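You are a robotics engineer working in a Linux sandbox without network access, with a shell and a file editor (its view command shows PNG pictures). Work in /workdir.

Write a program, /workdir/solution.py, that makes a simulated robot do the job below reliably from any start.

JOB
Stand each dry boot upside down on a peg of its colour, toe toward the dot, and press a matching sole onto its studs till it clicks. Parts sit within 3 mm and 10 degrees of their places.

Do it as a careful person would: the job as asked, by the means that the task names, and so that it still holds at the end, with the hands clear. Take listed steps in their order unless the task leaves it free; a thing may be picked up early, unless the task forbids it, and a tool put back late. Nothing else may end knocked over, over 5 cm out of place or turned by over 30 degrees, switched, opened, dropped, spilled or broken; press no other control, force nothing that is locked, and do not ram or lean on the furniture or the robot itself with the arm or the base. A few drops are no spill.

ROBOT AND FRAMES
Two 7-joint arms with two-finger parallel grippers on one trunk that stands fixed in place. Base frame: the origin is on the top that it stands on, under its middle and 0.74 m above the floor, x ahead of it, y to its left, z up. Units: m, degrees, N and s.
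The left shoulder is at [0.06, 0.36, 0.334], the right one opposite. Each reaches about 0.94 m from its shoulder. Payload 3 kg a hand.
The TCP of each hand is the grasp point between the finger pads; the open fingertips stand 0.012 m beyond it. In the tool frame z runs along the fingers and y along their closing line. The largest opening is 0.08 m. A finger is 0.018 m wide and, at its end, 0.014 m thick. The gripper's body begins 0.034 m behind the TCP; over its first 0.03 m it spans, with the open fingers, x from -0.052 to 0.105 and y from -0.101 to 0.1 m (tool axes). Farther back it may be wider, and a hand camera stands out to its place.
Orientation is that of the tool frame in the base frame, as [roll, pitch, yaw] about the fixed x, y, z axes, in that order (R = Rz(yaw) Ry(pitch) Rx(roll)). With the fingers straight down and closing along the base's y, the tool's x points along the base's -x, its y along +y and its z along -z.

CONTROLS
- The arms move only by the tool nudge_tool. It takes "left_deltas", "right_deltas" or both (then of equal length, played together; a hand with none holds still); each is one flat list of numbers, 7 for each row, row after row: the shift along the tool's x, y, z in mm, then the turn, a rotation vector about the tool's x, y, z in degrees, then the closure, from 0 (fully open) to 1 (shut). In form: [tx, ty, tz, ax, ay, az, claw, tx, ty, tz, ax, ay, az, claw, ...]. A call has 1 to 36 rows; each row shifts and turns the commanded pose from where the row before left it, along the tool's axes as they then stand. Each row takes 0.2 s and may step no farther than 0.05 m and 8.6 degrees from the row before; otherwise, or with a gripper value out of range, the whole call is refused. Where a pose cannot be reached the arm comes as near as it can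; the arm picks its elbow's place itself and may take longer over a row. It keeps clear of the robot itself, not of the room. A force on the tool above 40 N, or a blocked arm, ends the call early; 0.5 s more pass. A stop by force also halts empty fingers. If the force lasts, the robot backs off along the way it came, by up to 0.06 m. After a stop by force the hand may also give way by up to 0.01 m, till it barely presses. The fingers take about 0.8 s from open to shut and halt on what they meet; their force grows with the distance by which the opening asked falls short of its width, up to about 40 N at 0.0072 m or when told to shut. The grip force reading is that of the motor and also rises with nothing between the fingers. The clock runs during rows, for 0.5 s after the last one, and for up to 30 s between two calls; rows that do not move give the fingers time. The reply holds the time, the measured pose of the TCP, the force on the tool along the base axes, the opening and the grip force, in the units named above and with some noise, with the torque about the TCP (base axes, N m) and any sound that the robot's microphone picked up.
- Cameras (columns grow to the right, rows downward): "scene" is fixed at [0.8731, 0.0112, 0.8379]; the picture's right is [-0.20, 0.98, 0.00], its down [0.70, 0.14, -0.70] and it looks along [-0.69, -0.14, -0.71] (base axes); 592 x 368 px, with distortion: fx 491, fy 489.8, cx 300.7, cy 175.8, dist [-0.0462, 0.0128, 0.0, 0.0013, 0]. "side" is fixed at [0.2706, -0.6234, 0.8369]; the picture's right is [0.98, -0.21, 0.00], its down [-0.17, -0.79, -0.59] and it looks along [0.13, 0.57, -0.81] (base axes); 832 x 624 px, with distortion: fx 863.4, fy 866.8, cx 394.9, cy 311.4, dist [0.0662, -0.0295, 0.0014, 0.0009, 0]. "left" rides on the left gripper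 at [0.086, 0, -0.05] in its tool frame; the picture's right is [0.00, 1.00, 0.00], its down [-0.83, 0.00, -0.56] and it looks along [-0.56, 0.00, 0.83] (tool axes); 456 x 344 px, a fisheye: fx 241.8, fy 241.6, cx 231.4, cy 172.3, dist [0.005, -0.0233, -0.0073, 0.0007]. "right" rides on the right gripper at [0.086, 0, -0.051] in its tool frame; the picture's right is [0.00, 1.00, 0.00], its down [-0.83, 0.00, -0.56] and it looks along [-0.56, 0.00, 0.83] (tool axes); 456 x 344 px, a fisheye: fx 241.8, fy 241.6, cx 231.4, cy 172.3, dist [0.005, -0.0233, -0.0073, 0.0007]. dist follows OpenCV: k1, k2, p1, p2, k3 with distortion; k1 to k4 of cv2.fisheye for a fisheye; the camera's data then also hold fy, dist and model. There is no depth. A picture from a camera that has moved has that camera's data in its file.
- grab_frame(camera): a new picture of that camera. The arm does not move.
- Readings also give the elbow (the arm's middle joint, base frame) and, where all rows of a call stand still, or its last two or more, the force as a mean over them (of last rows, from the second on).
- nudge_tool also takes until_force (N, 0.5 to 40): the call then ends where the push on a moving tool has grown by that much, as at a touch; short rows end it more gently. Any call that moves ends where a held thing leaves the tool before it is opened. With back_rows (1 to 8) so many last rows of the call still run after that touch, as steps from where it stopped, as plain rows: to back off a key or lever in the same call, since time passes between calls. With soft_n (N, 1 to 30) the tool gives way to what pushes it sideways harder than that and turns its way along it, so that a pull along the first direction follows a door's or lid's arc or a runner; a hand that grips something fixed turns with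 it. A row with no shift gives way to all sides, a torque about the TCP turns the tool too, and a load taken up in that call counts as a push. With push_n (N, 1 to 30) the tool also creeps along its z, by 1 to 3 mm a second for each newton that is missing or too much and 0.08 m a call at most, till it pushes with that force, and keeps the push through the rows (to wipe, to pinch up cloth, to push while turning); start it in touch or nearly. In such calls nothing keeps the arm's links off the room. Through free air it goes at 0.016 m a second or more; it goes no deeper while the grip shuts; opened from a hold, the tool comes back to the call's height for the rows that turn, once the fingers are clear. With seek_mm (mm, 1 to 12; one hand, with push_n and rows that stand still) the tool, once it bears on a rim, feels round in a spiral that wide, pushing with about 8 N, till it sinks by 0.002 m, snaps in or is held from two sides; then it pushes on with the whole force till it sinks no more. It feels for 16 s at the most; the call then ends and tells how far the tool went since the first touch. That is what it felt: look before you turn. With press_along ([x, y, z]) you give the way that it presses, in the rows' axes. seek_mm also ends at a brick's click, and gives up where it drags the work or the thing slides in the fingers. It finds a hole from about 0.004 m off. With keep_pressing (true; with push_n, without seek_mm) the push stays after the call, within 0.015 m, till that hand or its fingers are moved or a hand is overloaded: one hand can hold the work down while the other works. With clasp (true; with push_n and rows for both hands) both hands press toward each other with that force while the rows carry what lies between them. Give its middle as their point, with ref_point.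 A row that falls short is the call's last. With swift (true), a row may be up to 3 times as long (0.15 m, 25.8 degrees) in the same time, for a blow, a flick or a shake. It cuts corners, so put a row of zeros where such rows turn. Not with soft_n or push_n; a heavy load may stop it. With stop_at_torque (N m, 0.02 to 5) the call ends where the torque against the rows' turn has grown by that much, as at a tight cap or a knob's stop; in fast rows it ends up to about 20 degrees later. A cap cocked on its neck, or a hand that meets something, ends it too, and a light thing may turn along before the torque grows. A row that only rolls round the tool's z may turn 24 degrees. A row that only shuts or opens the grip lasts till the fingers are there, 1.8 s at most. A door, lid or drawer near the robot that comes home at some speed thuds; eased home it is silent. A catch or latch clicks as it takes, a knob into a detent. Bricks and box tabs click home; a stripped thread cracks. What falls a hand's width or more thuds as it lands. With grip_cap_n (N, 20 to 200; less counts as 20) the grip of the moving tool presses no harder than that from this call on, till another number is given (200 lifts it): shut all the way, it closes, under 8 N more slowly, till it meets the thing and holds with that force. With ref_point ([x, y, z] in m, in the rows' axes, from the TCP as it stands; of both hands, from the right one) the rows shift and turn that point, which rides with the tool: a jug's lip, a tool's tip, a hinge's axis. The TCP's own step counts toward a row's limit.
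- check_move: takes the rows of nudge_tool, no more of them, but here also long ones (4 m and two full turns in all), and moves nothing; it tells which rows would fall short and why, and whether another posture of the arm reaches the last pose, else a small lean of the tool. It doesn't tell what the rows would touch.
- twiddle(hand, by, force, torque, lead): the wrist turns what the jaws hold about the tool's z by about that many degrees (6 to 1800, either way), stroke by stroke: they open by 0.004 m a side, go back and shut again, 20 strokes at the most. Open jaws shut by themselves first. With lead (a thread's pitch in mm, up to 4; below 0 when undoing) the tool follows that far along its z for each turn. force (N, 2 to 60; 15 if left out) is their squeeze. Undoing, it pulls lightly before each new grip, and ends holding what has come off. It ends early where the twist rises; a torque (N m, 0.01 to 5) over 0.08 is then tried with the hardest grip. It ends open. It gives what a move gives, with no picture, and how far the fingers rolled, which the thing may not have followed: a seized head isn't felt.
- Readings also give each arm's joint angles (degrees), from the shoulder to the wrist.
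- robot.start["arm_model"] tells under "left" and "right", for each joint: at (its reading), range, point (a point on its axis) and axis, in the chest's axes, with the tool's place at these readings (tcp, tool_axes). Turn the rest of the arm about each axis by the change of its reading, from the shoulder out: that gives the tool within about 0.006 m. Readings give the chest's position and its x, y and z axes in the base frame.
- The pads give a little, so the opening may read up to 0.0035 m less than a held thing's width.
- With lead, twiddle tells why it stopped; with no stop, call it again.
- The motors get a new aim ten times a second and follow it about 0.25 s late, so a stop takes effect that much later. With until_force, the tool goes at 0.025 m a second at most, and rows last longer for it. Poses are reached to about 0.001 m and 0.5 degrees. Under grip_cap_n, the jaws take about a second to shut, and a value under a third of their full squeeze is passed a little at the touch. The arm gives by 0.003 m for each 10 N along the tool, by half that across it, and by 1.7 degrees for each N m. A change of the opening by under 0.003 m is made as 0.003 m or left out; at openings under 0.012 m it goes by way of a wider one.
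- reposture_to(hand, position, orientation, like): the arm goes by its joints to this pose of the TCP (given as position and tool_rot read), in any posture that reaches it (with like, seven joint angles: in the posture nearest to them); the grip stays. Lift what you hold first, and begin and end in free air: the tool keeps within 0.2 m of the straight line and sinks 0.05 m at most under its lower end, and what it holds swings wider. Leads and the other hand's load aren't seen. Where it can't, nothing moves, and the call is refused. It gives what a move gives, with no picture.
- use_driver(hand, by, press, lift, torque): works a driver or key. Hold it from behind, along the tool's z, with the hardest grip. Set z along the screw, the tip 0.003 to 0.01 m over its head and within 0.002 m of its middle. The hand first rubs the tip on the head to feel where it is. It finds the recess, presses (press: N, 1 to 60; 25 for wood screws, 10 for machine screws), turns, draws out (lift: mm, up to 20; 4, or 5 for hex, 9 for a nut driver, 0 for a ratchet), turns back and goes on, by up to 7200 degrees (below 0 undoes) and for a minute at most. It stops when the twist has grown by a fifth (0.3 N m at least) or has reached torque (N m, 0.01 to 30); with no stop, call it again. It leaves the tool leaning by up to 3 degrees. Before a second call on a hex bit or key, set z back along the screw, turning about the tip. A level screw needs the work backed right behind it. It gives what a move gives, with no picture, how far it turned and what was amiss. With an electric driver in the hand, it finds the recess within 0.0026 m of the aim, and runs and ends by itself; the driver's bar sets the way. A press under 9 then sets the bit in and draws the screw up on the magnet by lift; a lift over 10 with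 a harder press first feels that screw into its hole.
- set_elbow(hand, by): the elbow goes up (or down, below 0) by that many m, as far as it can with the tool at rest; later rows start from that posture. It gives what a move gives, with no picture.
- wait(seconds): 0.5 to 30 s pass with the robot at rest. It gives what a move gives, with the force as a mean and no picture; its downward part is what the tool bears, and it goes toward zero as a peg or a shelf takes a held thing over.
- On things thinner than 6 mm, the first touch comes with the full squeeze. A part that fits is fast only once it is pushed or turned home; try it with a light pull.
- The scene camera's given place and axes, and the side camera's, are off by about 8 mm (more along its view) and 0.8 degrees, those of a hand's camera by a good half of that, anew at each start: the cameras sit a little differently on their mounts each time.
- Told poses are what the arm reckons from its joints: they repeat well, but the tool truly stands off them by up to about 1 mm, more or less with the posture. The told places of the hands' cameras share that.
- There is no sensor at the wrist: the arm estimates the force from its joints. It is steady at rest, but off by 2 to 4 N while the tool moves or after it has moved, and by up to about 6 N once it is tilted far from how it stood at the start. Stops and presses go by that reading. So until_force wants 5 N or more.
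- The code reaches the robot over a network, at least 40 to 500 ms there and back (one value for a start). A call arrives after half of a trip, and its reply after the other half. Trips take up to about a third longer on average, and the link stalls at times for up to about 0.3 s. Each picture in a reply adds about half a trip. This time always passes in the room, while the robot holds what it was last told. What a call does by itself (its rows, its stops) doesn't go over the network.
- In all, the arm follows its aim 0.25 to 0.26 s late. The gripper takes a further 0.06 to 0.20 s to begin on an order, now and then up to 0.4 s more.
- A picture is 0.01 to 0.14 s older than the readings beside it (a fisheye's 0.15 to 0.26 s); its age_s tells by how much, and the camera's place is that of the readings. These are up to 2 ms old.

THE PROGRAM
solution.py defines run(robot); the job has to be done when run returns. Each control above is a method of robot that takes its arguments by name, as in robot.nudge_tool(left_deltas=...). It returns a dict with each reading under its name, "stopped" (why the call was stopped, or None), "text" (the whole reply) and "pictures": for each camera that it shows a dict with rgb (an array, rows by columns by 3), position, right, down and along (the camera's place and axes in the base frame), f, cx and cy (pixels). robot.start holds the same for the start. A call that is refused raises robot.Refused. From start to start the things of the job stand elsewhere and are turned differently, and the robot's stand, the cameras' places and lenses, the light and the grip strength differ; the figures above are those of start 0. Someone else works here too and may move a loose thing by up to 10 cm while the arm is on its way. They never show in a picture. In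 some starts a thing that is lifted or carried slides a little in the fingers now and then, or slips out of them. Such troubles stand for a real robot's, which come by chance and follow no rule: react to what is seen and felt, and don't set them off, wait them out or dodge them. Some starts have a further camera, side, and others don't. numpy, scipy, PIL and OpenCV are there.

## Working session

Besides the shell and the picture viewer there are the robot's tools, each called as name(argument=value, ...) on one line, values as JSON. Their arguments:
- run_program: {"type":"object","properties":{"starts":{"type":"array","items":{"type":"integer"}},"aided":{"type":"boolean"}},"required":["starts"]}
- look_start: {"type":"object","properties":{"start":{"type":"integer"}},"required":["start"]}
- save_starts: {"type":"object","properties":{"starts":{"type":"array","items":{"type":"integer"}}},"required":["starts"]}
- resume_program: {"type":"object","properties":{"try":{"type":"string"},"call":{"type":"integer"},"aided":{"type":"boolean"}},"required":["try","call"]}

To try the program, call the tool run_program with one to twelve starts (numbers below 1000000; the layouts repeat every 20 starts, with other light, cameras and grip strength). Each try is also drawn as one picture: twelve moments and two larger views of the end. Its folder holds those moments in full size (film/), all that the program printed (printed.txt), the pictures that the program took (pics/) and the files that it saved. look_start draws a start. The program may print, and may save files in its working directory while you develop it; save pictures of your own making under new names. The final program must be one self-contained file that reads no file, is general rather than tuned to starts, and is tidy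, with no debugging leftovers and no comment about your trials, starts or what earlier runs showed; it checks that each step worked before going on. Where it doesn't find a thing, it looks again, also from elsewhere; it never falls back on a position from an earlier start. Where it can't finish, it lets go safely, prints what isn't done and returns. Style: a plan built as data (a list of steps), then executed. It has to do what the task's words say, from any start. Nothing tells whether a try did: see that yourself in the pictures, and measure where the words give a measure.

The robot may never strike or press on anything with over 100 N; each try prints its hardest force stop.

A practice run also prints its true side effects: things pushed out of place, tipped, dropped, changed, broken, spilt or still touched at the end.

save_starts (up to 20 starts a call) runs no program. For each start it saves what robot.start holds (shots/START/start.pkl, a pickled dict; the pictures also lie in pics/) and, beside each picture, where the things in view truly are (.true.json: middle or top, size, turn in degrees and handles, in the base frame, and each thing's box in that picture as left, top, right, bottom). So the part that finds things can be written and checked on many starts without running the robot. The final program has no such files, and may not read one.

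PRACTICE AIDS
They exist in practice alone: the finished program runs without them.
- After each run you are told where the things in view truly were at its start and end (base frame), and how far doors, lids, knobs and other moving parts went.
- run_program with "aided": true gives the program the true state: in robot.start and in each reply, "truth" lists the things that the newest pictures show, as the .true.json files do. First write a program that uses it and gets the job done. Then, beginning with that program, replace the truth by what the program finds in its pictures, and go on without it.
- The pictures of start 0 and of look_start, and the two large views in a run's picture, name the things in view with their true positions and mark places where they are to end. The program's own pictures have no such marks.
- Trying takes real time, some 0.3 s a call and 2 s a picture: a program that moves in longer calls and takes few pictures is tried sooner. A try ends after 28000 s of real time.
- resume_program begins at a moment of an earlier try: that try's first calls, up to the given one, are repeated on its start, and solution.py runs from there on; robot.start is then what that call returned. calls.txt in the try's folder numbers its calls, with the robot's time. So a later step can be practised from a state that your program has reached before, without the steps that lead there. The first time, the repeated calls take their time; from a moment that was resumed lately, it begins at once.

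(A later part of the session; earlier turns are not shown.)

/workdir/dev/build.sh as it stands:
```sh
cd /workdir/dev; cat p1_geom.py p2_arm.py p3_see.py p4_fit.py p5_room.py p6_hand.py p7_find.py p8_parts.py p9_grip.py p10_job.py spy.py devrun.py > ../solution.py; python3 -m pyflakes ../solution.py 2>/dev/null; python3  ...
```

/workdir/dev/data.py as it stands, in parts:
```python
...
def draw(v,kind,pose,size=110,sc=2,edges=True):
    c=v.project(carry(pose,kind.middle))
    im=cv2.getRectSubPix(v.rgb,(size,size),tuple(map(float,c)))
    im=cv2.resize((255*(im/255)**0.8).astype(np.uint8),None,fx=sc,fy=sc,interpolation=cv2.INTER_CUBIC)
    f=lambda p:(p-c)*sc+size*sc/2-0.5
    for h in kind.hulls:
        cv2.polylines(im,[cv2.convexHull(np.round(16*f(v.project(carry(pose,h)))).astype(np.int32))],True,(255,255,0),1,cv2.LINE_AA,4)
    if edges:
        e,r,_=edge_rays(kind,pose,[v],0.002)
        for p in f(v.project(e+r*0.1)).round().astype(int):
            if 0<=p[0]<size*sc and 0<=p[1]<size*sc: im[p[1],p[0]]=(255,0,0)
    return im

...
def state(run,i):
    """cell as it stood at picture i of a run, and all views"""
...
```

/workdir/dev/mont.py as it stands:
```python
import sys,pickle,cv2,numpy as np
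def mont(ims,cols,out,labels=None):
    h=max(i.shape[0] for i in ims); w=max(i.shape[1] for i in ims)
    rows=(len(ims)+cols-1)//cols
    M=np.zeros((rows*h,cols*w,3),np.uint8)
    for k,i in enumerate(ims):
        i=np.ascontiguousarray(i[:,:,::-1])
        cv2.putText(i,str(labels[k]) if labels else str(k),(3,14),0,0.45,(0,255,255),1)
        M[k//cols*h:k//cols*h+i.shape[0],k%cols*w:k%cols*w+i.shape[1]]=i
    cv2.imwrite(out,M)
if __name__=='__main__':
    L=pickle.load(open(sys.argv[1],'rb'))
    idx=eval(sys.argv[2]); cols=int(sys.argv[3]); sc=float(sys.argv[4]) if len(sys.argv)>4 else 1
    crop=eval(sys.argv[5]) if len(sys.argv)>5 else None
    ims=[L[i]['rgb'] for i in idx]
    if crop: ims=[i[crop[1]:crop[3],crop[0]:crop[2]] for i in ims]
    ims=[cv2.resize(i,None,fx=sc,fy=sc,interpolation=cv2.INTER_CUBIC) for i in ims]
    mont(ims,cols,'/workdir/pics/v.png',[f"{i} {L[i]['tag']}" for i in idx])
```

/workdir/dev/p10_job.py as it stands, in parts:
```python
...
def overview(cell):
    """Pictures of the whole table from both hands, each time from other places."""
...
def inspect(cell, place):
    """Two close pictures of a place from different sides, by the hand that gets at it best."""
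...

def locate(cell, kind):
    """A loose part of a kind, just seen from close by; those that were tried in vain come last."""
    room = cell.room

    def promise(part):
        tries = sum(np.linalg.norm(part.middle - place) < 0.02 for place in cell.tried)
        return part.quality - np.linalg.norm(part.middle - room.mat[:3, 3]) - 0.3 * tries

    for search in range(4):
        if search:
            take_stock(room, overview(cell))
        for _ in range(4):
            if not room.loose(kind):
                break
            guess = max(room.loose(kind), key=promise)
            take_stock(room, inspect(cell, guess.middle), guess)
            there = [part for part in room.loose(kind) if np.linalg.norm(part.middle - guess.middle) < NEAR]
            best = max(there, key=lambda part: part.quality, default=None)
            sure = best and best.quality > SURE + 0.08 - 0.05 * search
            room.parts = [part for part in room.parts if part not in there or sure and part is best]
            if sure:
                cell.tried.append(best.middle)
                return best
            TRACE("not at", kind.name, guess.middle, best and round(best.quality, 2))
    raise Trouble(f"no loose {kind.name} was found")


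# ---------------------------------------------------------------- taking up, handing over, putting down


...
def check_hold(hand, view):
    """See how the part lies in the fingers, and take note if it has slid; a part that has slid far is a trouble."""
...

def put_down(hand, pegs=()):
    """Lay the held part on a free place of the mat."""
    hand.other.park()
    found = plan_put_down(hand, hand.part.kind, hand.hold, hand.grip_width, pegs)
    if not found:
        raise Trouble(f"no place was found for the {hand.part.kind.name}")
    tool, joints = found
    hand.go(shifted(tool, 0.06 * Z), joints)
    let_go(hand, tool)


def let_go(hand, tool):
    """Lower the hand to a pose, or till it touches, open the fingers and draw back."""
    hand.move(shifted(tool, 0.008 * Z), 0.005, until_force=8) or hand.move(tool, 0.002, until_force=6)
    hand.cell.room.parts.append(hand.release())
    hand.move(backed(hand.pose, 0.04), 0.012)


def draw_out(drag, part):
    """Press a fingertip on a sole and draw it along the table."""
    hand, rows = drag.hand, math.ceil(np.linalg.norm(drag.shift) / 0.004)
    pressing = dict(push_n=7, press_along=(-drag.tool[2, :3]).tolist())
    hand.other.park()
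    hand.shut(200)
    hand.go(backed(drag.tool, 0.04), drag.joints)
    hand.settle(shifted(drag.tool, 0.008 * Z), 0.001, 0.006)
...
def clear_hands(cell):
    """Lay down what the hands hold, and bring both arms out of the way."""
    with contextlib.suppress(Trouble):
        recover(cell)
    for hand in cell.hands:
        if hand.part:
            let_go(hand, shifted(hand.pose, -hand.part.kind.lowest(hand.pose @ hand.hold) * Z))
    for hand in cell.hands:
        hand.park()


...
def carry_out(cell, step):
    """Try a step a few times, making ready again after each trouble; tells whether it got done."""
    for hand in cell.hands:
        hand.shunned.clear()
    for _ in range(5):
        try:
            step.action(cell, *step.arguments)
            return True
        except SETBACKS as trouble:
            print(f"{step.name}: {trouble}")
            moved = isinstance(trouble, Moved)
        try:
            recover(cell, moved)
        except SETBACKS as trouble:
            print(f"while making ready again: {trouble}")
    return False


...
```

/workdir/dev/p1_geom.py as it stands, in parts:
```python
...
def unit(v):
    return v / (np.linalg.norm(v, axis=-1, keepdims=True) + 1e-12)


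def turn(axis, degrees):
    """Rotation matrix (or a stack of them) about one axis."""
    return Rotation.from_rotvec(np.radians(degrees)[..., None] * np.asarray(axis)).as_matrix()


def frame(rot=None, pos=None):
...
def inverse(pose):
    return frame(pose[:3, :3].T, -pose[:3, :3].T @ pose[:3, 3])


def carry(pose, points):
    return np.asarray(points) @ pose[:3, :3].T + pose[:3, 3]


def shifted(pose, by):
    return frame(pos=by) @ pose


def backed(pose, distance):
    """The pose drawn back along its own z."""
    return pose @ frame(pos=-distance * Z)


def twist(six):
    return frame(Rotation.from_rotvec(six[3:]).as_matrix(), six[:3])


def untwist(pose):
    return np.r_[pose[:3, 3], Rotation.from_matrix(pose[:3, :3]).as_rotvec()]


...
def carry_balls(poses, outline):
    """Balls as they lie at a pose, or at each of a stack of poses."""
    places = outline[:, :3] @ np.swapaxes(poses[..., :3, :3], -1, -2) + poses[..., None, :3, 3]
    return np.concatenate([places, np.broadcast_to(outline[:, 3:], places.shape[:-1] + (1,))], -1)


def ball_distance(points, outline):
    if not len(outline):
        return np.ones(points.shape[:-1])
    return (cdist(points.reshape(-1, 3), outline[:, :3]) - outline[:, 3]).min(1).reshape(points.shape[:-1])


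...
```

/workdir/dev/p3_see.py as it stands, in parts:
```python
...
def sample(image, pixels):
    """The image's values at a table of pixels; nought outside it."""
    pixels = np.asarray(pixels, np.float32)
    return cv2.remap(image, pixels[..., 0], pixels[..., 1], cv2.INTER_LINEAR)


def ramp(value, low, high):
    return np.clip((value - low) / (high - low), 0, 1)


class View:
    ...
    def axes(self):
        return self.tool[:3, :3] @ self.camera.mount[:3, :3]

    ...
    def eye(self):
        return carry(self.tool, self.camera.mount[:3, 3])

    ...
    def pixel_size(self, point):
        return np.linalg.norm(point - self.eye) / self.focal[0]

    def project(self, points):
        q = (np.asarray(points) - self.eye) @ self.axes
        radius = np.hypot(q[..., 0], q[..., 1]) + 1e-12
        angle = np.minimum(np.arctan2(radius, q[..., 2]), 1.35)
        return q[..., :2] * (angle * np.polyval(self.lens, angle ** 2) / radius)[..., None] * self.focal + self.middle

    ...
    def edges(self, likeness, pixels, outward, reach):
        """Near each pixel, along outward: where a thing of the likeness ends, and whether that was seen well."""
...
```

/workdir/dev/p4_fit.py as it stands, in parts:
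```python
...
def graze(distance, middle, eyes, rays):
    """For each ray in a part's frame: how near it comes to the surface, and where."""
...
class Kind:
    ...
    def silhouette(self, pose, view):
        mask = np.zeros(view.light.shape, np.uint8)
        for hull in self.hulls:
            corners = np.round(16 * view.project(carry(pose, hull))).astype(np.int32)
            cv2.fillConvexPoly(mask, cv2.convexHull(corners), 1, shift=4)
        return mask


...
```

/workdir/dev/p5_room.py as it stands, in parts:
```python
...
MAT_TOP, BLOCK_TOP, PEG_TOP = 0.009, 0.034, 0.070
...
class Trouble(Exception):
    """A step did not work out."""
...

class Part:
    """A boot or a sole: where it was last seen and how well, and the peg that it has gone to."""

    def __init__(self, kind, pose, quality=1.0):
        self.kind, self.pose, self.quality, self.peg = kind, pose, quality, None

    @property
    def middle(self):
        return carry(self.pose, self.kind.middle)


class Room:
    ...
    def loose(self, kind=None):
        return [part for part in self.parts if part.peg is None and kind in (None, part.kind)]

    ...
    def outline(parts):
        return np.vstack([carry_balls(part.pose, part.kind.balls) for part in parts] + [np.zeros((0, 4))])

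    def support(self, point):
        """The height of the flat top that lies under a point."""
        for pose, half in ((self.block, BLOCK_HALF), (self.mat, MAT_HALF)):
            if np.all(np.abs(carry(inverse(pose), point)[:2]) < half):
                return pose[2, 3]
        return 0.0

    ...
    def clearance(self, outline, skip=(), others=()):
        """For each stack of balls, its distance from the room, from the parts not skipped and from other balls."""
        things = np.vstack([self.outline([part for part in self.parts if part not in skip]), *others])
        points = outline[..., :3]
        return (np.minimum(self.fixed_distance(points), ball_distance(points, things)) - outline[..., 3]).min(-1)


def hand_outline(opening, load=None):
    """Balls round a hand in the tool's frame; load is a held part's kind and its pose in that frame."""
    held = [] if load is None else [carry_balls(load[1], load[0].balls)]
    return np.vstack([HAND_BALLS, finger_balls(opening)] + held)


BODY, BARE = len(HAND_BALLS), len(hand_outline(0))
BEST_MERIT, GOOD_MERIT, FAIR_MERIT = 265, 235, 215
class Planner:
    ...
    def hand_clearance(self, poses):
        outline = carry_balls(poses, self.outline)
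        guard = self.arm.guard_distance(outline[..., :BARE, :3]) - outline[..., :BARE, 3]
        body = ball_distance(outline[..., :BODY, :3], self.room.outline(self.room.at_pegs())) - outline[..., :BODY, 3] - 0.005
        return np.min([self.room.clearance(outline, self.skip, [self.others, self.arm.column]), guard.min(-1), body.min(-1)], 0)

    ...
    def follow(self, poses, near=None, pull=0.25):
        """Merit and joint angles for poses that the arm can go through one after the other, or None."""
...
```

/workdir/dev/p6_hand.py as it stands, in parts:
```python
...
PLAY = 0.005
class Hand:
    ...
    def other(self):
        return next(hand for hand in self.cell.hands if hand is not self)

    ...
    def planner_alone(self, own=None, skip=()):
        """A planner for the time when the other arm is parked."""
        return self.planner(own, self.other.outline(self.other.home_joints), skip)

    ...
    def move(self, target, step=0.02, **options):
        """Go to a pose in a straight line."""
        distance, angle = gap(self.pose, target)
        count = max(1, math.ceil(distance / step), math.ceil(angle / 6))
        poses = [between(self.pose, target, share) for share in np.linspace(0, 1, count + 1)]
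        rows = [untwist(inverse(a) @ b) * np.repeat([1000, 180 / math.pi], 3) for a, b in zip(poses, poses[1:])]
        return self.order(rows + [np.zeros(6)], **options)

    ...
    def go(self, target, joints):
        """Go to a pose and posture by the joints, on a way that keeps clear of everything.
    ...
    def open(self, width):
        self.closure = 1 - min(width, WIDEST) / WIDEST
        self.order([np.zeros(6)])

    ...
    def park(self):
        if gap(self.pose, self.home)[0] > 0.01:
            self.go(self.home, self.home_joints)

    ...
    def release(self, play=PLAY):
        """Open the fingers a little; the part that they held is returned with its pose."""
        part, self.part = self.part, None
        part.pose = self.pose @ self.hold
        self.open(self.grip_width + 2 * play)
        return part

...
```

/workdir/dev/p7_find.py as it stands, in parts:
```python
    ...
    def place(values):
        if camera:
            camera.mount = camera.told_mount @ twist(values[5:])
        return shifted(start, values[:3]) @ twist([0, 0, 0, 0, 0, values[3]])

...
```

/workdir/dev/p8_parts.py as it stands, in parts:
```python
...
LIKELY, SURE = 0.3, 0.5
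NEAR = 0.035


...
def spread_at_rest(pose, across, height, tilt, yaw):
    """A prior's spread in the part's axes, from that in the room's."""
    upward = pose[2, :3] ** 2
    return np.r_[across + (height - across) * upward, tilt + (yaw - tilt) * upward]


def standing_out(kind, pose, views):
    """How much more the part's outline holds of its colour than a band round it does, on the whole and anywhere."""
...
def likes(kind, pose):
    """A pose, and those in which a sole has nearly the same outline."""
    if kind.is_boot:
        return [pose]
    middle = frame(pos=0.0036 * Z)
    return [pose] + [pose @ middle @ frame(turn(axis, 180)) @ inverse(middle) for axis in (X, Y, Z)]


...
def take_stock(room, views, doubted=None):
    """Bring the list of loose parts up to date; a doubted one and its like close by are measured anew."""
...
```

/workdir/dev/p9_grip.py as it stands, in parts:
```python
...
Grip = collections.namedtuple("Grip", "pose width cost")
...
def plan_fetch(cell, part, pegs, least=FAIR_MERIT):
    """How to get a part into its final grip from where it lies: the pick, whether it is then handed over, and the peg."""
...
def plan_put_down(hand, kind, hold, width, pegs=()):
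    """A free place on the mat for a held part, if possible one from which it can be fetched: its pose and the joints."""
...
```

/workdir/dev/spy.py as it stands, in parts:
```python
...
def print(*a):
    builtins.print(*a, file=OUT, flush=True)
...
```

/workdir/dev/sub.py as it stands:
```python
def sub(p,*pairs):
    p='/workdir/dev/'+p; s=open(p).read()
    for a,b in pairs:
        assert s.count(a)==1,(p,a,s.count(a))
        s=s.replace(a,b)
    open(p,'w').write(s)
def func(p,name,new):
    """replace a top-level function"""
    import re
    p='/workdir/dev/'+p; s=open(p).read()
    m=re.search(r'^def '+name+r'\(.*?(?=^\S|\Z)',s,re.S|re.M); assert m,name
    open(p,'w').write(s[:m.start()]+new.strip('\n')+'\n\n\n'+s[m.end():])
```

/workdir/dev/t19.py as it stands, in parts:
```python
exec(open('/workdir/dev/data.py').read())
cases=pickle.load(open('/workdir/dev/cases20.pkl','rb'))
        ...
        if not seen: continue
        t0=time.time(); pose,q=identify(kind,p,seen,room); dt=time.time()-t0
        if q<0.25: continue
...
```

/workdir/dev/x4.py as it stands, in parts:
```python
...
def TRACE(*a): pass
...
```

```bash
cd /workdir && cp -r dev dev_bak20 && cat > /tmp/e1.py <<'EOF'
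import sys; sys.path.insert(0,'/workdir/dev')
from sub import sub, func
func('p4_fit.py','edge_rays','''
def edge_rays(kind, pose, view, reach):
    """The rays of the edges found near the outline that the part has at a pose, and how many were sought."""
    mask = kind.silhouette(pose, view)
    inner = (mask * view.free) > 0
    if inner.sum() < 30:
        return np.zeros((0, 3)), 0
    line = max(cv2.findContours(mask, cv2.RETR_EXTERNAL, cv2.CHAIN_APPROX_NONE)[0], key=len)[:, 0]
    line = gaussian_filter1d(line.astype(float), 1.5, axis=0, mode="wrap")
    outward = unit(np.roll(line, -2, 0) - np.roll(line, 2, 0))[:, ::-1] * [-1, 1]
    every = 1 + len(line) // 130
    line, outward = line[::every], outward[::every]
    likeness = view.likeness(kind.colour, np.percentile(view.light[inner], 60))
    pixels, seen = view.edges(likeness, line, outward, max(2, round(reach / view.pixel_size(pose[:3, 3]))))
    sought = sample(view.free, [line + 3 * outward, line - 3 * outward]).min(0) > 0
    return view.rays(pixels[seen]), sought.sum()
''')
func('p4_fit.py','fit','''
FIT_ROUNDS = (0.0025, (0.0015, 0.001, 0.0007)), (0.0015, (0.0007, 0.0005, 0.0005))


def fit(kind, prior, spread, views, reach=0.004, play=1e-6):
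    """The pose whose outline lies on the edges, and how well (0 to 1).

    spread is the prior's, in mm and degrees along and about the part's axes. Blur makes a part seem a little
    fatter or thinner, and each view may be off its place by some play (m); both are fitted along."""
    sizes = np.r_[np.array(spread[:3]) / 1000, np.radians(spread[3:]), 0.0002, [play] * 3 * len(views)]
    pose, fatter, offsets = prior, 0.0, np.zeros((len(views), 3))
    for reach, scales in ((reach, (reach, reach / 2, 0.0015)), *FIT_ROUNDS):
        found = [edge_rays(kind, shifted(pose, offset), view, reach) for view, offset in zip(views, offsets)]
        if sum(len(rays) for rays, _ in found) < 12:
            return pose, 0.0
        rays, sought = np.vstack([rays for rays, _ in found]), sum(count for _, count in found)
        source = np.repeat(np.eye(len(views)), [len(rays) for rays, _ in found], axis=0)
        for scale in scales:
            eyes = source @ ([view.eye for view in views] - offsets)
            miss, points = graze(kind.distance, kind.middle, carry(inverse(pose), eyes), rays @ pose[:3, :3])
            miss, normals = miss - fatter, kind.normals(points)
            by_view = (source[:, :, None] * (normals @ pose[:3, :3].T)[:, None]).reshape(len(miss), -1)
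            slope = -np.c_[normals, np.cross(points, normals), np.ones(len(miss)), by_view]
            weight = 1 / (1 + (miss / scale) ** 2) ** 2 / 0.0007 ** 2
            pull = slope.T @ (weight * miss) + np.r_[untwist(inverse(prior) @ pose), fatter, offsets.ravel()] / sizes ** 2
            step = -np.linalg.solve(slope.T @ (weight[:, None] * slope) + np.diag(1 / sizes ** 2), pull)
            pose, fatter, offsets = pose @ twist(step[:6]), fatter + step[6], offsets + step[7:].reshape(-1, 3)
    grain = 0.0002 + 0.001 * np.linalg.norm(eyes - pose[:3, 3], axis=1)
    return pose, np.sum(1 / (1 + (miss / grain) ** 2)) / max(sought, len(miss))
''')
func('p8_parts.py','identify','''
def resting_poses(kind, place, views, room):
    """For each way in which a part can lie or lean near a place, the two poses that best cover its colour."""
    likenesses = [view.likeness(kind.colour).astype(np.float32) for view in views]
    shifts, yaws = np.mgrid[-3:4, -3:4, 0:1].reshape(3, -1).T * 0.003, np.arange(0, 360, 15)
    rests = [(rest, room.support(place)) for rest in kind.rests]
    if not kind.is_boot:
        lowest = min(room.support(place + 0.02 * way) for way in (X, -X, Y, -Y))
        rests += [(turn(axis, lean), lowest) for axis in (X, Y) for lean in (22, -22)]
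    for rest, level in rests:
        middle = np.r_[place[:2], level - kind.lowest(frame(rest, -rest @ kind.middle))]
        rots = turn(Z, yaws) @ rest
        points = ((kind.filling - kind.middle) @ rots.transpose(0, 2, 1))[:, None] + (middle + shifts)[:, None]
        score = sum(sample(likeness, view.project(points.reshape(-1, len(kind.filling), 3))).mean(1)
                    for view, likeness in zip(views, likenesses)).reshape(len(yaws), -1)
        best = score.max(1).argmax()
        far = np.abs((yaws - yaws[best] + 180) % 360 - 180) > 80
        for index in (best, (score.max(1) * far).argmax()):
            yield frame(rots[index], middle + shifts[score[index].argmax()] - rots[index] @ kind.middle)


def identify(kind, place, views, room):
    """The pose of a part that rests near a place, from trying every way it can lie, and how well it fits."""
    def fitted(start, across, yaw, reach):
        pose, quality = fit(kind, start, spread_at_rest(start, across, 3, 8, yaw), views, reach, VIEW_PLAY)
        on_edge = not kind.is_boot and abs(pose[2, 2]) < 0.7
        return pose, quality * (0.8 if on_edge else 1)

    found = [fitted(start, 6, 15, 0.005) for start in resting_poses(kind, place, views, room)]
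    found += [fitted(start, 3, 8, 0.004) for start in likes(kind, max(found, key=lambda option: option[1])[0])]
    pose, quality = max(found, key=lambda option: option[1])
    return pose, quality * ramp(standing_out(kind, pose, views), 0.1, 0.4)
''')
sub('p8_parts.py',("NEAR = 0.035\n","NEAR, VIEW_PLAY = 0.035, 0.0006\n"))
sub('data.py',("e,r,_=edge_rays(kind,pose,[v],0.002)","r,_=edge_rays(kind,pose,v,0.002); e=v.eye"))
EOF
python3 /tmp/e1.py && sed -i 's/each=\[fit.*$/each=[(pose,0)]/' dev/t19.py && python3 dev/t19.py > dev/o19b.txt; grep -c . dev/o19b.txt; grep FALSE dev/o19b.txt; echo; grep near dev/o19b.txt | sort -k8,8n | head -30 | sed 's/off.*\] //; s/each 0.00//'
```

```text
158
133 76 pla brown far  r q 0.61 each 0.00 so 0.34 off [np.float64(0.0)] tilt 25 FALSE 0.3s
198 100 pla black far  l q 0.29 each 0.00 so 0.25 off [np.float64(0.0)] tilt 35 FALSE 0.3s
21 114 pla black far  l q 0.42 each 0.00 so 0.30 off [np.float64(0.0)] tilt 13 FALSE 0.2s
219 123 pla black far  r q 0.34 each 0.00 so 0.31 off [np.float64(0.0)] tilt 47 FALSE 0.3s
247 141 pla black far  ll q 0.32 each 0.00 so 0.30 off [np.float64(0.0)] tilt 38 FALSE 0.6s
66 103 pla black far  ll q 0.29 each 0.00 so 0.23 off [np.float64(0.0)] tilt 38 FALSE 0.6s

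44 38 not pink near rr q 0.32  so 0.31 tilt 93 T tilt 90 d 3.5 0.3s
44 48 not pink near rr q 0.32  so 0.31 tilt 91 T tilt 90 d 3.8 0.3s
44 28 not pink near rr q 0.34  so 0.33 tilt 84 T tilt 90 d 3.8 0.3s
44 58 not pink near rr q 0.34  so 0.31 tilt 91 T tilt 90 d 3.4 0.3s
177 52 pla blue near rr q 0.72  so 0.90 tilt 89 T tilt 90 d 4.3 0.3s
198 61 pla blue near rr q 0.72  so 0.92 tilt 88 T tilt 93 d 3.9 0.3s
247 71 pla blue near rl q 0.72  so 0.93 tilt 88 T tilt 93 d 4.3 0.3s
112 59 pla blue near ll q 0.73  so 0.93 tilt 90 T tilt 90 d 3.9 0.4s
236 52 pla blue near rl q 0.73  so 0.94 tilt 90 T tilt 90 d 4.3 0.3s
21 48 pla blue near ll q 0.74  so 0.91 tilt 89 T tilt 90 d 3.4 0.3s
247 58 pla blue near ll q 0.74  so 0.92 tilt 89 T tilt 90 d 3.8 0.3s
66 52 pla blue near ll q 0.74  so 0.92 tilt 89 T tilt 90 d 3.6 0.3s
66 67 pla blue near rr q 0.75  so 0.91 tilt 87 T tilt 93 d 3.1 0.3s
91 56 pla blue near ll q 0.75  so 0.93 tilt 89 T tilt 90 d 4.0 0.3s
177 64 pla blue near ll q 0.76  so 0.93 tilt 89 T tilt 93 d 3.5 0.3s
198 48 pla blue near ll q 0.76  so 0.92 tilt 90 T tilt 90 d 3.9 0.3s
21 61 pla blue near rr q 0.76  so 0.92 tilt 89 T tilt 93 d 3.8 0.3s
219 58 pla blue near lr q 0.76  so 0.94 tilt 89 T tilt 90 d 4.2 0.3s
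219 70 pla blue near ll q 0.76  so 0.92 tilt 87 T tilt 93 d 3.7 0.3s
219 96 pla brown near lr q 0.76  so 0.70 tilt 2 T tilt 0 d 2.1 0.6s
236 64 pla blue near ll q 0.76  so 0.92 tilt 87 T tilt 93 d 3.9 0.3s
91 69 pla blue near rr q 0.76  so 0.93 tilt 89 T tilt 90 d 4.5 0.3s
154 54 pla blue near ll q 0.77  so 0.94 tilt 90 T tilt 90 d 3.6 0.3s
154 67 pla blue near ll q 0.77  so 0.92 tilt 88 T tilt 93 d 4.6 0.3s
133 52 pla blue near lr q 0.78  so 0.96 tilt 88 T tilt 93 d 3.5 0.3s
154 24 pla pink near rr q 0.79  so 0.94 tilt 88 T tilt 90 d 2.9 0.3s
177 22 pla pink near lr q 0.79  so 0.94 tilt 87 T tilt 93 d 3.2 0.3s
177 35 pla pink near rr q 0.79  so 0.96 tilt 90 T tilt 91 d 4.4 0.3s
198 22 pla pink near rr q 0.79  so 0.94 tilt 86 T tilt 93 d 3.8 0.3s
21 70 pla blue near rr q 0.79  so 0.84 tilt 88 T tilt 93 d 3.6 0.3s
```

```bash
cd /workdir && grep -n "VIEW_PLAY" dev/p*.py; grep -E "black|brown" dev/o19b.txt | grep -v FALSE | sed 's/off.*\] //; s/each 0.00//' | awk '{t=$(NF-6); T=$(NF-3); d=t-T; if(d<0)d=-d; if (d>4 || (T>5 && T<170)) print}'; echo OLD;  grep -E "black|brown" dev/o19.txt | grep -v FALSE | sed 's/off.*\] //' | awk '{t=$(NF-6); T=$(NF-3); d=t-T; if(d<0)d=-d; if (d>4 || (T>5 && T<170)) print}'
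```

```text
dev/p8_parts.py:4:NEAR, VIEW_PLAY = 0.035, 0.0006
dev/p8_parts.py:66:        pose, quality = fit(kind, start, spread_at_rest(start, across, 3, 8, yaw), views, reach, VIEW_PLAY)
112 115 not black near lr q 0.88  so 0.56 tilt 20 T tilt 19 d 0.7 0.6s
112 125 pla black near rr q 0.90  so 0.49 tilt 20 T tilt 19 d 0.7 0.6s
112 128 pla black near rr q 0.89  so 0.49 tilt 20 T tilt 19 d 1.2 0.6s
154 106 pla black near rr q 0.86  so 0.55 tilt 24 T tilt 24 d 1.5 0.6s
21 114 pla black near ll q 0.81  so 0.61 tilt 14 T tilt 21 d 1.7 0.6s
236 88 not brown near ll q 0.87  so 0.83 tilt 20 T tilt 18 d 1.4 0.5s
236 98 pla brown near ll q 0.89  so 0.84 tilt 19 T tilt 18 d 1.6 0.5s
91 129 not black near rr q 0.84  so 0.56 tilt 25 T tilt 27 d 3.3 0.6s
91 139 pla black near rr q 0.87  so 0.55 tilt 27 T tilt 27 d 3.4 0.6s
OLD
112 115 not black near lr q 0.57 each 0.60 so 0.59 tilt 7 T tilt 19 d 4.3 0.4s
112 125 pla black near rr q 0.56 each 0.61 so 0.52 tilt 7 T tilt 19 d 3.7 0.4s
112 128 pla black near rr q 0.75 each 0.83 so 0.49 tilt 14 T tilt 19 d 0.8 0.5s
133 94 pla black near lr q 0.84 each 0.87 so 0.58 tilt 5 T tilt 0 d 2.1 0.6s
154 106 pla black near rr q 0.63 each 0.73 so 0.56 tilt 19 T tilt 24 d 2.6 0.4s
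21 114 pla black near ll q 0.79 each 0.80 so 0.62 tilt 11 T tilt 21 d 1.7 0.5s
219 110 pla black near rr q 0.75 each 0.77 so 0.74 tilt 175 T tilt 0 d 1.8 0.4s
236 88 not brown near ll q 0.57 each 0.72 so 0.83 tilt 111 T tilt 18 d 1.7 0.4s
236 98 pla brown near ll q 0.57 each 0.73 so 0.86 tilt 110 T tilt 18 d 2.0 0.5s
247 97 not brown near rr q 0.54 each 0.86 so 0.85 tilt 12 T tilt 0 d 2.5 0.4s
247 107 not brown near rr q 0.53 each 0.81 so 0.87 tilt 10 T tilt 0 d 3.0 0.4s
247 117 pla brown near rr q 0.55 each 0.87 so 0.85 tilt 12 T tilt 0 d 2.4 0.4s
247 119 not brown near rr q 0.57 each 0.85 so 0.86 tilt 11 T tilt 0 d 2.1 0.4s
91 129 not black near rr q 0.40 each 0.57 so 0.56 tilt 79 T tilt 27 d 2.5 0.4s
91 139 pla black near rr q 0.71 each 0.79 so 0.54 tilt 22 T tilt 27 d 3.5 0.4s
```

```bash
cd /workdir && cat > dev/t20.py <<'EOF'
exec(open('/workdir/dev/data.py').read())
for run,i in (('020_start21',65),('020_start91',None)):
    if i is None:
        import re
        L=open(f'/workdir/runs/{run}/trace.txt').read().split('\n'); k=next(n for n,l in enumerate(L) if 'no place' in l); print(*L[k-6:k+1],sep='\n'); i=int(L[k-2].split()[1])
    cell,V=state(run,i-1); hand=next(h for h in cell.hands if h.part)
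    hand.grip=Grip(inverse(hand.hold),hand.part.kind.width,0)
    try: check_hold(hand,V[i-1])
    except Trouble as e: print(e)
    kind,hold,width=hand.part.kind,hand.hold,hand.grip_width
    print(hold, inverse(hold)[:3,3])
    for rest in kind.rests:
        pose=frame(rest,[0.4,0.1,0]); pose=shifted(pose,(MAT_TOP-kind.lowest(pose))*Z); tool=pose@inverse(hold)
        o=carry_balls(tool,hand_outline(width+2*PLAY)); print(tool[2,2].round(2),((o[:,2]-o[:,3]).min()-MAT_TOP).round(4),(o[:,2]-o[:,3]).argmin(),BODY)
    t0=time.time(); print(plan_put_down(hand,kind,hold,width),time.time()-t0)
EOF
python3 dev/t20.py
```

```text
the blue boot has slid in the right hand
[[-0.0025 -0.6571  0.7538 -0.023 ]
 [-0.9993  0.0294  0.0223  0.    ]
 [-0.0368 -0.7533 -0.6567  0.0295]
 [ 0.      0.      0.      1.    ]] [0.0011 0.0071 0.0367]
-0.75 -0.0175 28 29
0.75 -0.1541 18 29
0.66 -0.1414 18 29
-0.04 -0.0881 8 29
None 0.0906379222869873
  365 56 plan blue boot 0.72 [0.363 0.189 0.021] [ 0.019 -1.     0.012] ('left', 253, 3, (True, 0))
  375 57 pick 1 0.74 0.93 [ 0.3  0.3  0.1 -1.4  0.2  1.2]
  375 57 turned 0
  384 58 hold left blue boot 0.53 [-0.   1.9 -0.8  2.4  0.  -0.1]
  384 58 SLID 0.72 [ 0.1  7.5  3.3 12.8 -0.2 -0.9]
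stand blue boot 1 on its peg: the blue boot has slid in the left hand
while making ready again: no place was found for the blue boot
the blue boot has slid in the left hand
[[-0.0065  0.6798  0.7334 -0.0207]
 [ 1.      0.0091  0.0004 -0.0002]
 [-0.0064  0.7334 -0.6798  0.0286]
 [ 0.      0.      0.      1.    ]] [ 0.0002 -0.0069  0.0346]
0.73 -0.1509 18 29
-0.73 -0.0212 28 29
0.68 -0.1428 18 29
-0.01 -0.0906 0 29
None 0.0927882194519043
```

```bash
cd /workdir && cat > /tmp/e2.py <<'EOF'
import sys; sys.path.insert(0,'/workdir/dev')
from sub import sub, func
func('p9_grip.py','plan_put_down','''
def plan_put_down(hand, kind, hold, width, pegs=(), lean=0):
    """A free place on the mat for a held part, if possible one from which it can be fetched.

    Returns the tool's pose there and the joint angles over it, or None. With a lean the tool stands more upright
    by so many degrees than it would with the part lying flat."""
    cell, room = hand.cell, hand.cell.room
    spots = [carry(room.mat, [x, y, 0]) for x in (0.055, 0.0, -0.055) for y in np.arange(-0.21, 0.22, 0.035)]
    spots = [spot for spot in spots if room.clearance(np.r_[spot + 0.04 * Z, 0.0][None]) > 0.031
             and ball_distance(spot, room.outline(room.loose())) > 0.045]
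    spots.sort(key=lambda spot: np.linalg.norm(spot[:2] - [0.4, 0.04 * hand.side]))
    rest = max(kind.rests, key=lambda rest: -(rest @ hold[2, :3])[2])
    rest = turn(unit(np.cross(rest @ hold[2, :3], -Z)), lean) @ rest
    planner, found = hand.planner_alone(hand_outline(width + 2 * PLAY)), []
    for spot, yaw in itertools.product(spots[:8], range(0, 360, 45)):
        pose = frame(turn(Z, yaw) @ rest, spot - turn(Z, yaw) @ rest @ kind.middle)
        pose = shifted(pose, (MAT_TOP - kind.lowest(pose)) * Z)
        tool = pose @ inverse(hold)
        tool = shifted(tool, np.clip(0.001 - planner.hand_clearance(tool), 0, 0.004 + 0.0002 * lean) * Z)
        reached = planner.follow([shifted(tool, 0.06 * Z), tool, backed(tool, 0.04)], hand.joints)
        if reached:
            found.append((reached[0], pose, tool, reached[1][0]))
    found.sort(key=lambda option: -option[0])
    best, ease = found[0] if found else None, 0
    for option in found[:30] if pegs and not lean else ():
        plan = plan_fetch(cell, Part(kind, option[1]), pegs)
        if plan and plan[0].merit > ease:
            best, ease = option, plan[0].merit
            if ease > GOOD_MERIT:
                break
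    return best and best[2:]
''')
func('p10_job.py','put_down','''
def put_down(hand, pegs=()):
    """Lay the held part on a free place of the mat; a place at which it touches too early counts as taken."""
    kind, tries = hand.part.kind, 3
    hand.other.park()
    while True:
        plans = (plan_put_down(hand, kind, hand.hold, hand.grip_width, pegs, lean) for lean in (0, 12, 25, 40))
        found = next(filter(None, plans), None)
        if not found:
            raise Trouble(f"no place was found for the {kind.name}")
        (tool, joints), tries = found, tries - 1
        hand.go(shifted(tool, 0.06 * Z), joints)
        lower(hand, tool)
        TRACE("put down", kind.name, tool[:3, 3], (hand.pose - tool)[:3, 3] * 1000)
        if hand.pose[2, 3] < tool[2, 3] + 0.005 or not tries:
            return let_go(hand)
        hand.move(shifted(tool, 0.06 * Z), 0.012)
        hand.cell.room.parts.append(Part(kind, tool @ hand.hold, 0))


def lower(hand, tool):
    """Lower the hand to a pose, or till it touches."""
    if not hand.move(shifted(tool, 0.008 * Z), 0.005, until_force=8):
        hand.move(tool, 0.002, until_force=6)
''')
func('p10_job.py','let_go','''
def let_go(hand):
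    hand.cell.room.parts.append(hand.release())
    hand.move(backed(hand.pose, 0.04), 0.012)
''')
sub('p10_job.py',("            let_go(hand, shifted(hand.pose, -hand.part.kind.lowest(hand.pose @ hand.hold) * Z))\n",
"            lower(hand, shifted(hand.pose, -hand.part.kind.lowest(hand.pose @ hand.hold) * Z))\n            let_go(hand)\n"))
func('p10_job.py','locate','''
def locate(cell, kind):
    """A loose part of a kind, just seen from close by; those that were tried in vain come last."""
    room = cell.room

    def is_near(part, places, distance=NEAR):
        return sum(np.linalg.norm(part.middle - place) < distance for place in places)

    def promise(part):
        return part.quality - np.linalg.norm(part.middle - room.mat[:3, 3]) - 0.3 * is_near(part, cell.tried, 0.02)

    for search, enough in enumerate((0.65, 0.6, 0.55, 0.5)):
        if search:
            take_stock(room, overview(cell))
        visited = []
        for _ in range(4):
            guess = max((part for part in room.loose(kind) if not is_near(part, visited)), key=promise, default=None)
            if guess is None:
                break
            visited.append(guess.middle)
            take_stock(room, inspect(cell, guess.middle), guess)
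            there = sorted((part for part in room.loose(kind) if is_near(part, visited[-1:])), key=lambda part: -part.quality)
            room.parts = [part for part in room.parts if part not in there[1:] or part.quality > enough]
            if there and there[0].quality > enough:
                cell.tried.append(there[0].middle)
                return there[0]
            TRACE("not at", kind.name, guess.middle, there and round(there[0].quality, 2))
    raise Missing(f"no loose {kind.name} was found")
''')
sub('p5_room.py',('''class Part:''','''class Missing(Trouble):
    """A part was not found in several searches of the whole table."""


class Part:'''))
sub('p10_job.py',('''            print(f"{step.name}: {trouble}")
            moved = isinstance(trouble, Moved)
''','''            print(f"{step.name}: {trouble}")
            if isinstance(trouble, Missing):
                break
            moved = isinstance(trouble, Moved)
'''))
EOF
python3 /tmp/e2.py && sed -i 's/print(plan_put_down(hand,kind,hold,width),/print([plan_put_down(hand,kind,hold,width,(),l) for l in (0,12,25)],/' dev/t20.py && python3 dev/t20.py | tail -32 && bash dev/build.sh
```

```text
0.66 -0.1414 18 29
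-0.04 -0.0881 8 29
[None, (array([[ 0.0042, -0.9996, -0.0272,  0.4274],
       [-0.8738, -0.0169,  0.486 , -0.1724],
       [-0.4863,  0.0217, -0.8735,  0.034 ],
       [ 0.    ,  0.    ,  0.    ,  1.    ]]), array([  50.0974,    8.9471,  -25.7194,  150.9187,   75.1631,   31.9207, -135.    ])), (array([[ 0.0091, -0.9998, -0.0155,  0.4274],
       [-0.9607, -0.0131,  0.2773, -0.2044],
       [-0.2775,  0.0124, -0.9607,  0.0397],
       [ 0.    ,  0.    ,  0.    ,  1.    ]]), array([  33.1623,    4.8638,   -8.8898,  155.2582,   49.4659,   20.9546, -113.    ]))] 2.9738211631774902
  365 56 plan blue boot 0.72 [0.363 0.189 0.021] [ 0.019 -1.     0.012] ('left', 253, 3, (True, 0))
  375 57 pick 1 0.74 0.93 [ 0.3  0.3  0.1 -1.4  0.2  1.2]
  375 57 turned 0
  384 58 hold left blue boot 0.53 [-0.   1.9 -0.8  2.4  0.  -0.1]
  384 58 SLID 0.72 [ 0.1  7.5  3.3 12.8 -0.2 -0.9]
stand blue boot 1 on its peg: the blue boot has slid in the left hand
while making ready again: no place was found for the blue boot
the blue boot has slid in the left hand
[[-0.0065  0.6798  0.7334 -0.0207]
 [ 1.      0.0091  0.0004 -0.0002]
 [-0.0064  0.7334 -0.6798  0.0286]
 [ 0.      0.      0.      1.    ]] [ 0.0002 -0.0069  0.0346]
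0.73 -0.1509 18 29
-0.73 -0.0212 28 29
0.68 -0.1428 18 29
-0.01 -0.0906 0 29
[None, (array([[ 0.6035,  0.7085, -0.3658,  0.389 ],
       [ 0.6109, -0.7056, -0.359 ,  0.1677],
       [-0.5125, -0.0069, -0.8587,  0.0333],
       [ 0.    ,  0.    ,  0.    ,  1.    ]]), array([  20.4789,    8.8335,    1.5263,  148.7914,   42.0493,   44.1276, -149.    ])), (array([[ 0.67  ,  0.7094, -0.2186,  0.3873],
       [ 0.6762, -0.7048, -0.2145,  0.2008],
       [-0.3062, -0.0041, -0.952 ,  0.0388],
       [ 0.    ,  0.    ,  0.    ,  1.    ]]), array([  27.0691,    2.7   ,   -4.0381,  156.283 ,   32.4094,   32.2591, -141.    ]))] 3.0460710525512695
```

```bash
cd /workdir && bash dev/build.sh && grep -c "Missing" solution.py && wc -l solution.py
```

```text
3
2084 solution.py
```

run_program(starts=[44,21,91,236,247,219], aided=true)

```text
start 44: the program ran to its end; ended at 844 s after 531 calls; force stops 0; side effects: none; picture: runs/021_start44/film.png
truly, at the start (base frame, m): dry blue boot middle [0.222, -0.154, 0.02], turned 17.0 degrees; dry blue boot middle [0.316, 0.188, 0.02], turned -120.0 degrees; dry pink boot middle [0.318, -0.086, 0.018], turned 66.0 degrees; dry pink boot middle [0.228, 0.253, 0.018], turned 106.0 degrees; large black sole middle [0.345, 0.107, 0.015], turned 29.0 degrees; large black sole middle [0.414, -0.212, 0.006], turned -37.0 degrees; small brown sole middle [0.371, 0.007, 0.015], turned 8.0 degrees; small brown sole middle [0.276, -0.243, 0.006], turned 132.0 degrees
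truly, at the end (base frame, m): dry blue boot middle [0.222, -0.018, 0.072], turned 89.0 degrees; dry blue boot middle [0.222, 0.027, 0.072], turned 91.0 degrees; dry pink boot middle [0.22, 0.071, 0.068], turned 90.0 degrees; dry pink boot middle [0.221, 0.115, 0.068], turned 90.0 degrees; large black sole middle [0.224, -0.018, 0.095], turned 90.0 degrees; large black sole middle [0.224, 0.027, 0.095], turned 90.0 degrees; small brown sole middle [0.222, 0.071, 0.086], turned 90.0 degrees; small brown sole middle [0.222, 0.115, 0.086], turned 90.0 degrees

start 21: the program ran to its end; ended at 1096 s after 623 calls; force stops 1, the hardest at 40 N; side effects: none; picture: runs/021_start21/film.png
truly, at the start (base frame, m): dry blue boot middle [0.322, -0.254, 0.02], turned 17.0 degrees; dry blue boot middle [0.416, 0.088, 0.02], turned -120.0 degrees; dry pink boot middle [0.418, -0.186, 0.018], turned 66.0 degrees; dry pink boot middle [0.328, 0.153, 0.018], turned 107.0 degrees; large black sole middle [0.416, -0.067, 0.015], turned 148.0 degrees; large black sole middle [0.266, -0.184, 0.012], turned 47.0 degrees; small brown sole middle [0.216, -0.063, 0.006], turned 69.0 degrees; small brown sole middle [0.199, -0.316, 0.006], turned -83.0 degrees; small work board middle [0.375, -0.05, 0.005], turned 90.0 degrees; peg block middle [0.327, -0.05, 0.04], turned 90.0 degrees
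truly, at the end (base frame, m): dry blue boot middle [0.322, -0.116, 0.072], turned 90.0 degrees; dry blue boot middle [0.322, -0.072, 0.072], turned 90.0 degrees; dry pink boot middle [0.321, -0.029, 0.068], turned 89.0 degrees; dry pink boot middle [0.321, 0.016, 0.068], turned 90.0 degrees; large black sole middle [0.324, -0.072, 0.095], turned 90.0 degrees; large black sole middle [0.323, -0.116, 0.096], turned 90.0 degrees; small brown sole middle [0.323, 0.015, 0.086], turned 90.0 degrees; small brown sole middle [0.323, -0.029, 0.086], turned 90.0 degrees; clay doughnut middle [0.21, -0.63, 0.009], turned -90.0 degrees

start 91: the program ran to its end; ended at 948 s after 635 calls; force stops 0; side effects: none; picture: runs/021_start91/film.png
truly, at the start (base frame, m): dry blue boot middle [0.272, -0.154, 0.02], turned 17.0 degrees; dry blue boot middle [0.366, 0.188, 0.02], turned -120.0 degrees; dry pink boot middle [0.368, -0.086, 0.018], turned 66.0 degrees; dry pink boot middle [0.278, 0.253, 0.018], turned 107.0 degrees; large black sole middle [0.31, 0.369, 0.006], turned -99.0 degrees; large black sole middle [0.431, -0.189, 0.012], turned -150.0 degrees; small brown sole middle [0.236, 0.175, 0.015], turned 16.0 degrees; small brown sole middle [0.387, 0.007, 0.015], turned 21.0 degrees; small work board middle [0.325, 0.05, 0.005], turned 90.0 degrees; peg block middle [0.277, 0.05, 0.04], turned 90.0 degrees
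truly, at the end (base frame, m): dry blue boot middle [0.277, 0.029, 0.072], turned 92.0 degrees; dry blue boot middle [0.278, -0.014, 0.072], turned 92.0 degrees; dry pink boot middle [0.274, 0.073, 0.068], turned 91.0 degrees; dry pink boot middle [0.272, 0.118, 0.068], turned 92.0 degrees; large black sole middle [0.278, 0.03, 0.095], turned 92.0 degrees; large black sole middle [0.28, -0.014, 0.095], turned 92.0 degrees; small brown sole middle [0.274, 0.118, 0.086], turned 92.0 degrees; small brown sole middle [0.275, 0.073, 0.086], turned 92.0 degrees; clay doughnut middle [0.16, -0.53, 0.009], turned -90.0 degrees

start 236: the program ran to its end; ended at 942 s after 623 calls; force stops 0; side effects: none; picture: runs/021_start236/film.png
truly, at the start (base frame, m): dry blue boot middle [0.222, -0.154, 0.02], turned 17.0 degrees; dry blue boot middle [0.316, 0.188, 0.02], turned -120.0 degrees; dry pink boot middle [0.318, -0.086, 0.018], turned 66.0 degrees; dry pink boot middle [0.228, 0.253, 0.018], turned 107.0 degrees; large black sole middle [0.1, 0.235, 0.006], turned 124.0 degrees; large black sole middle [0.415, 0.021, 0.006], turned 110.0 degrees; small brown sole middle [0.39, 0.169, 0.01], turned -138.0 degrees; small brown sole middle [0.148, 0.038, 0.006], turned 102.0 degrees
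truly, at the end (base frame, m): dry blue boot middle [0.222, -0.016, 0.072], turned 90.0 degrees; dry blue boot middle [0.222, 0.028, 0.072], turned 90.0 degrees; dry pink boot middle [0.221, 0.073, 0.068], turned 90.0 degrees; dry pink boot middle [0.221, 0.117, 0.068], turned 90.0 degrees; large black sole middle [0.224, 0.028, 0.095], turned 90.0 degrees; large black sole middle [0.223, -0.016, 0.095], turned 90.0 degrees; small brown sole middle [0.222, 0.073, 0.086], turned 90.0 degrees; small brown sole middle [0.222, 0.117, 0.086], turned 90.0 degrees

start 247: the program ran to its end; ended at 926 s after 617 calls; force stops 0; side effects: none; picture: runs/021_start247/film.png
truly, at the start (base frame, m): dry blue boot middle [0.222, -0.304, 0.02], turned 17.0 degrees; dry blue boot middle [0.316, 0.038, 0.02], turned -120.0 degrees; dry pink boot middle [0.318, -0.236, 0.018], turned 66.0 degrees; dry pink boot middle [0.228, 0.103, 0.018], turned 106.0 degrees; large black sole middle [0.311, -0.167, 0.015], turned 81.0 degrees; large black sole middle [0.123, -0.152, 0.006], turned -126.0 degrees; small brown sole middle [0.313, -0.069, 0.015], turned -123.0 degrees; small brown sole middle [0.203, -0.421, 0.006], turned -110.0 degrees; clay doughnut middle [0.11, -0.68, 0.009], turned -90.0 degrees; small work board middle [0.275, -0.1, 0.005], turned 90.0 degrees; peg block middle [0.227, -0.1, 0.04], turned 90.0 degrees; charm tin middle [0.1, -0.77, 0.01], turned 80.0 degrees
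truly, at the end (base frame, m): dry blue boot middle [0.222, -0.167, 0.072], turned 90.0 degrees; dry blue boot middle [0.222, -0.123, 0.072], turned 90.0 degrees; dry pink boot middle [0.221, -0.079, 0.068], turned 89.0 degrees; dry pink boot middle [0.221, -0.035, 0.068], turned 90.0 degrees; large black sole middle [0.224, -0.167, 0.095], turned 90.0 degrees; large black sole middle [0.223, -0.123, 0.095], turned 90.0 degrees; small brown sole middle [0.222, -0.079, 0.086], turned 90.0 degrees; small brown sole middle [0.222, -0.035, 0.086], turned 91.0 degrees

start 219: the program ran to its end; ended at 1345 s after 704 calls; force stops 0; side effects: none; picture: runs/021_start219/film.png
truly, at the start (base frame, m): dry blue boot middle [0.222, -0.154, 0.02], turned 17.0 degrees; dry blue boot middle [0.316, 0.188, 0.02], turned -120.0 degrees; dry pink boot middle [0.318, -0.086, 0.018], turned 66.0 degrees; dry pink boot middle [0.228, 0.253, 0.018], turned 106.0 degrees; large black sole middle [0.336, 0.341, 0.006], turned -144.0 degrees; large black sole middle [0.131, 0.103, 0.006], turned -5.0 degrees; small brown sole middle [0.418, 0.011, 0.006], turned 140.0 degrees; small brown sole middle [0.127, 0.009, 0.006], turned -96.0 degrees; small work board middle [0.275, 0.05, 0.005], turned 90.0 degrees; peg block middle [0.227, 0.05, 0.04], turned 90.0 degrees
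truly, at the end (base frame, m): dry blue boot middle [0.222, -0.015, 0.072], turned 90.0 degrees; dry blue boot middle [0.222, 0.03, 0.072], turned 91.0 degrees; dry pink boot middle [0.221, 0.074, 0.068], turned 91.0 degrees; dry pink boot middle [0.221, 0.117, 0.068], turned 90.0 degrees; large black sole middle [0.224, 0.03, 0.095], turned 90.0 degrees; large black sole middle [0.224, -0.014, 0.095], turned 90.0 degrees; small brown sole middle [0.222, 0.074, 0.086], turned 90.0 degrees; small brown sole middle [0.222, 0.118, 0.086], turned 90.0 degrees
```

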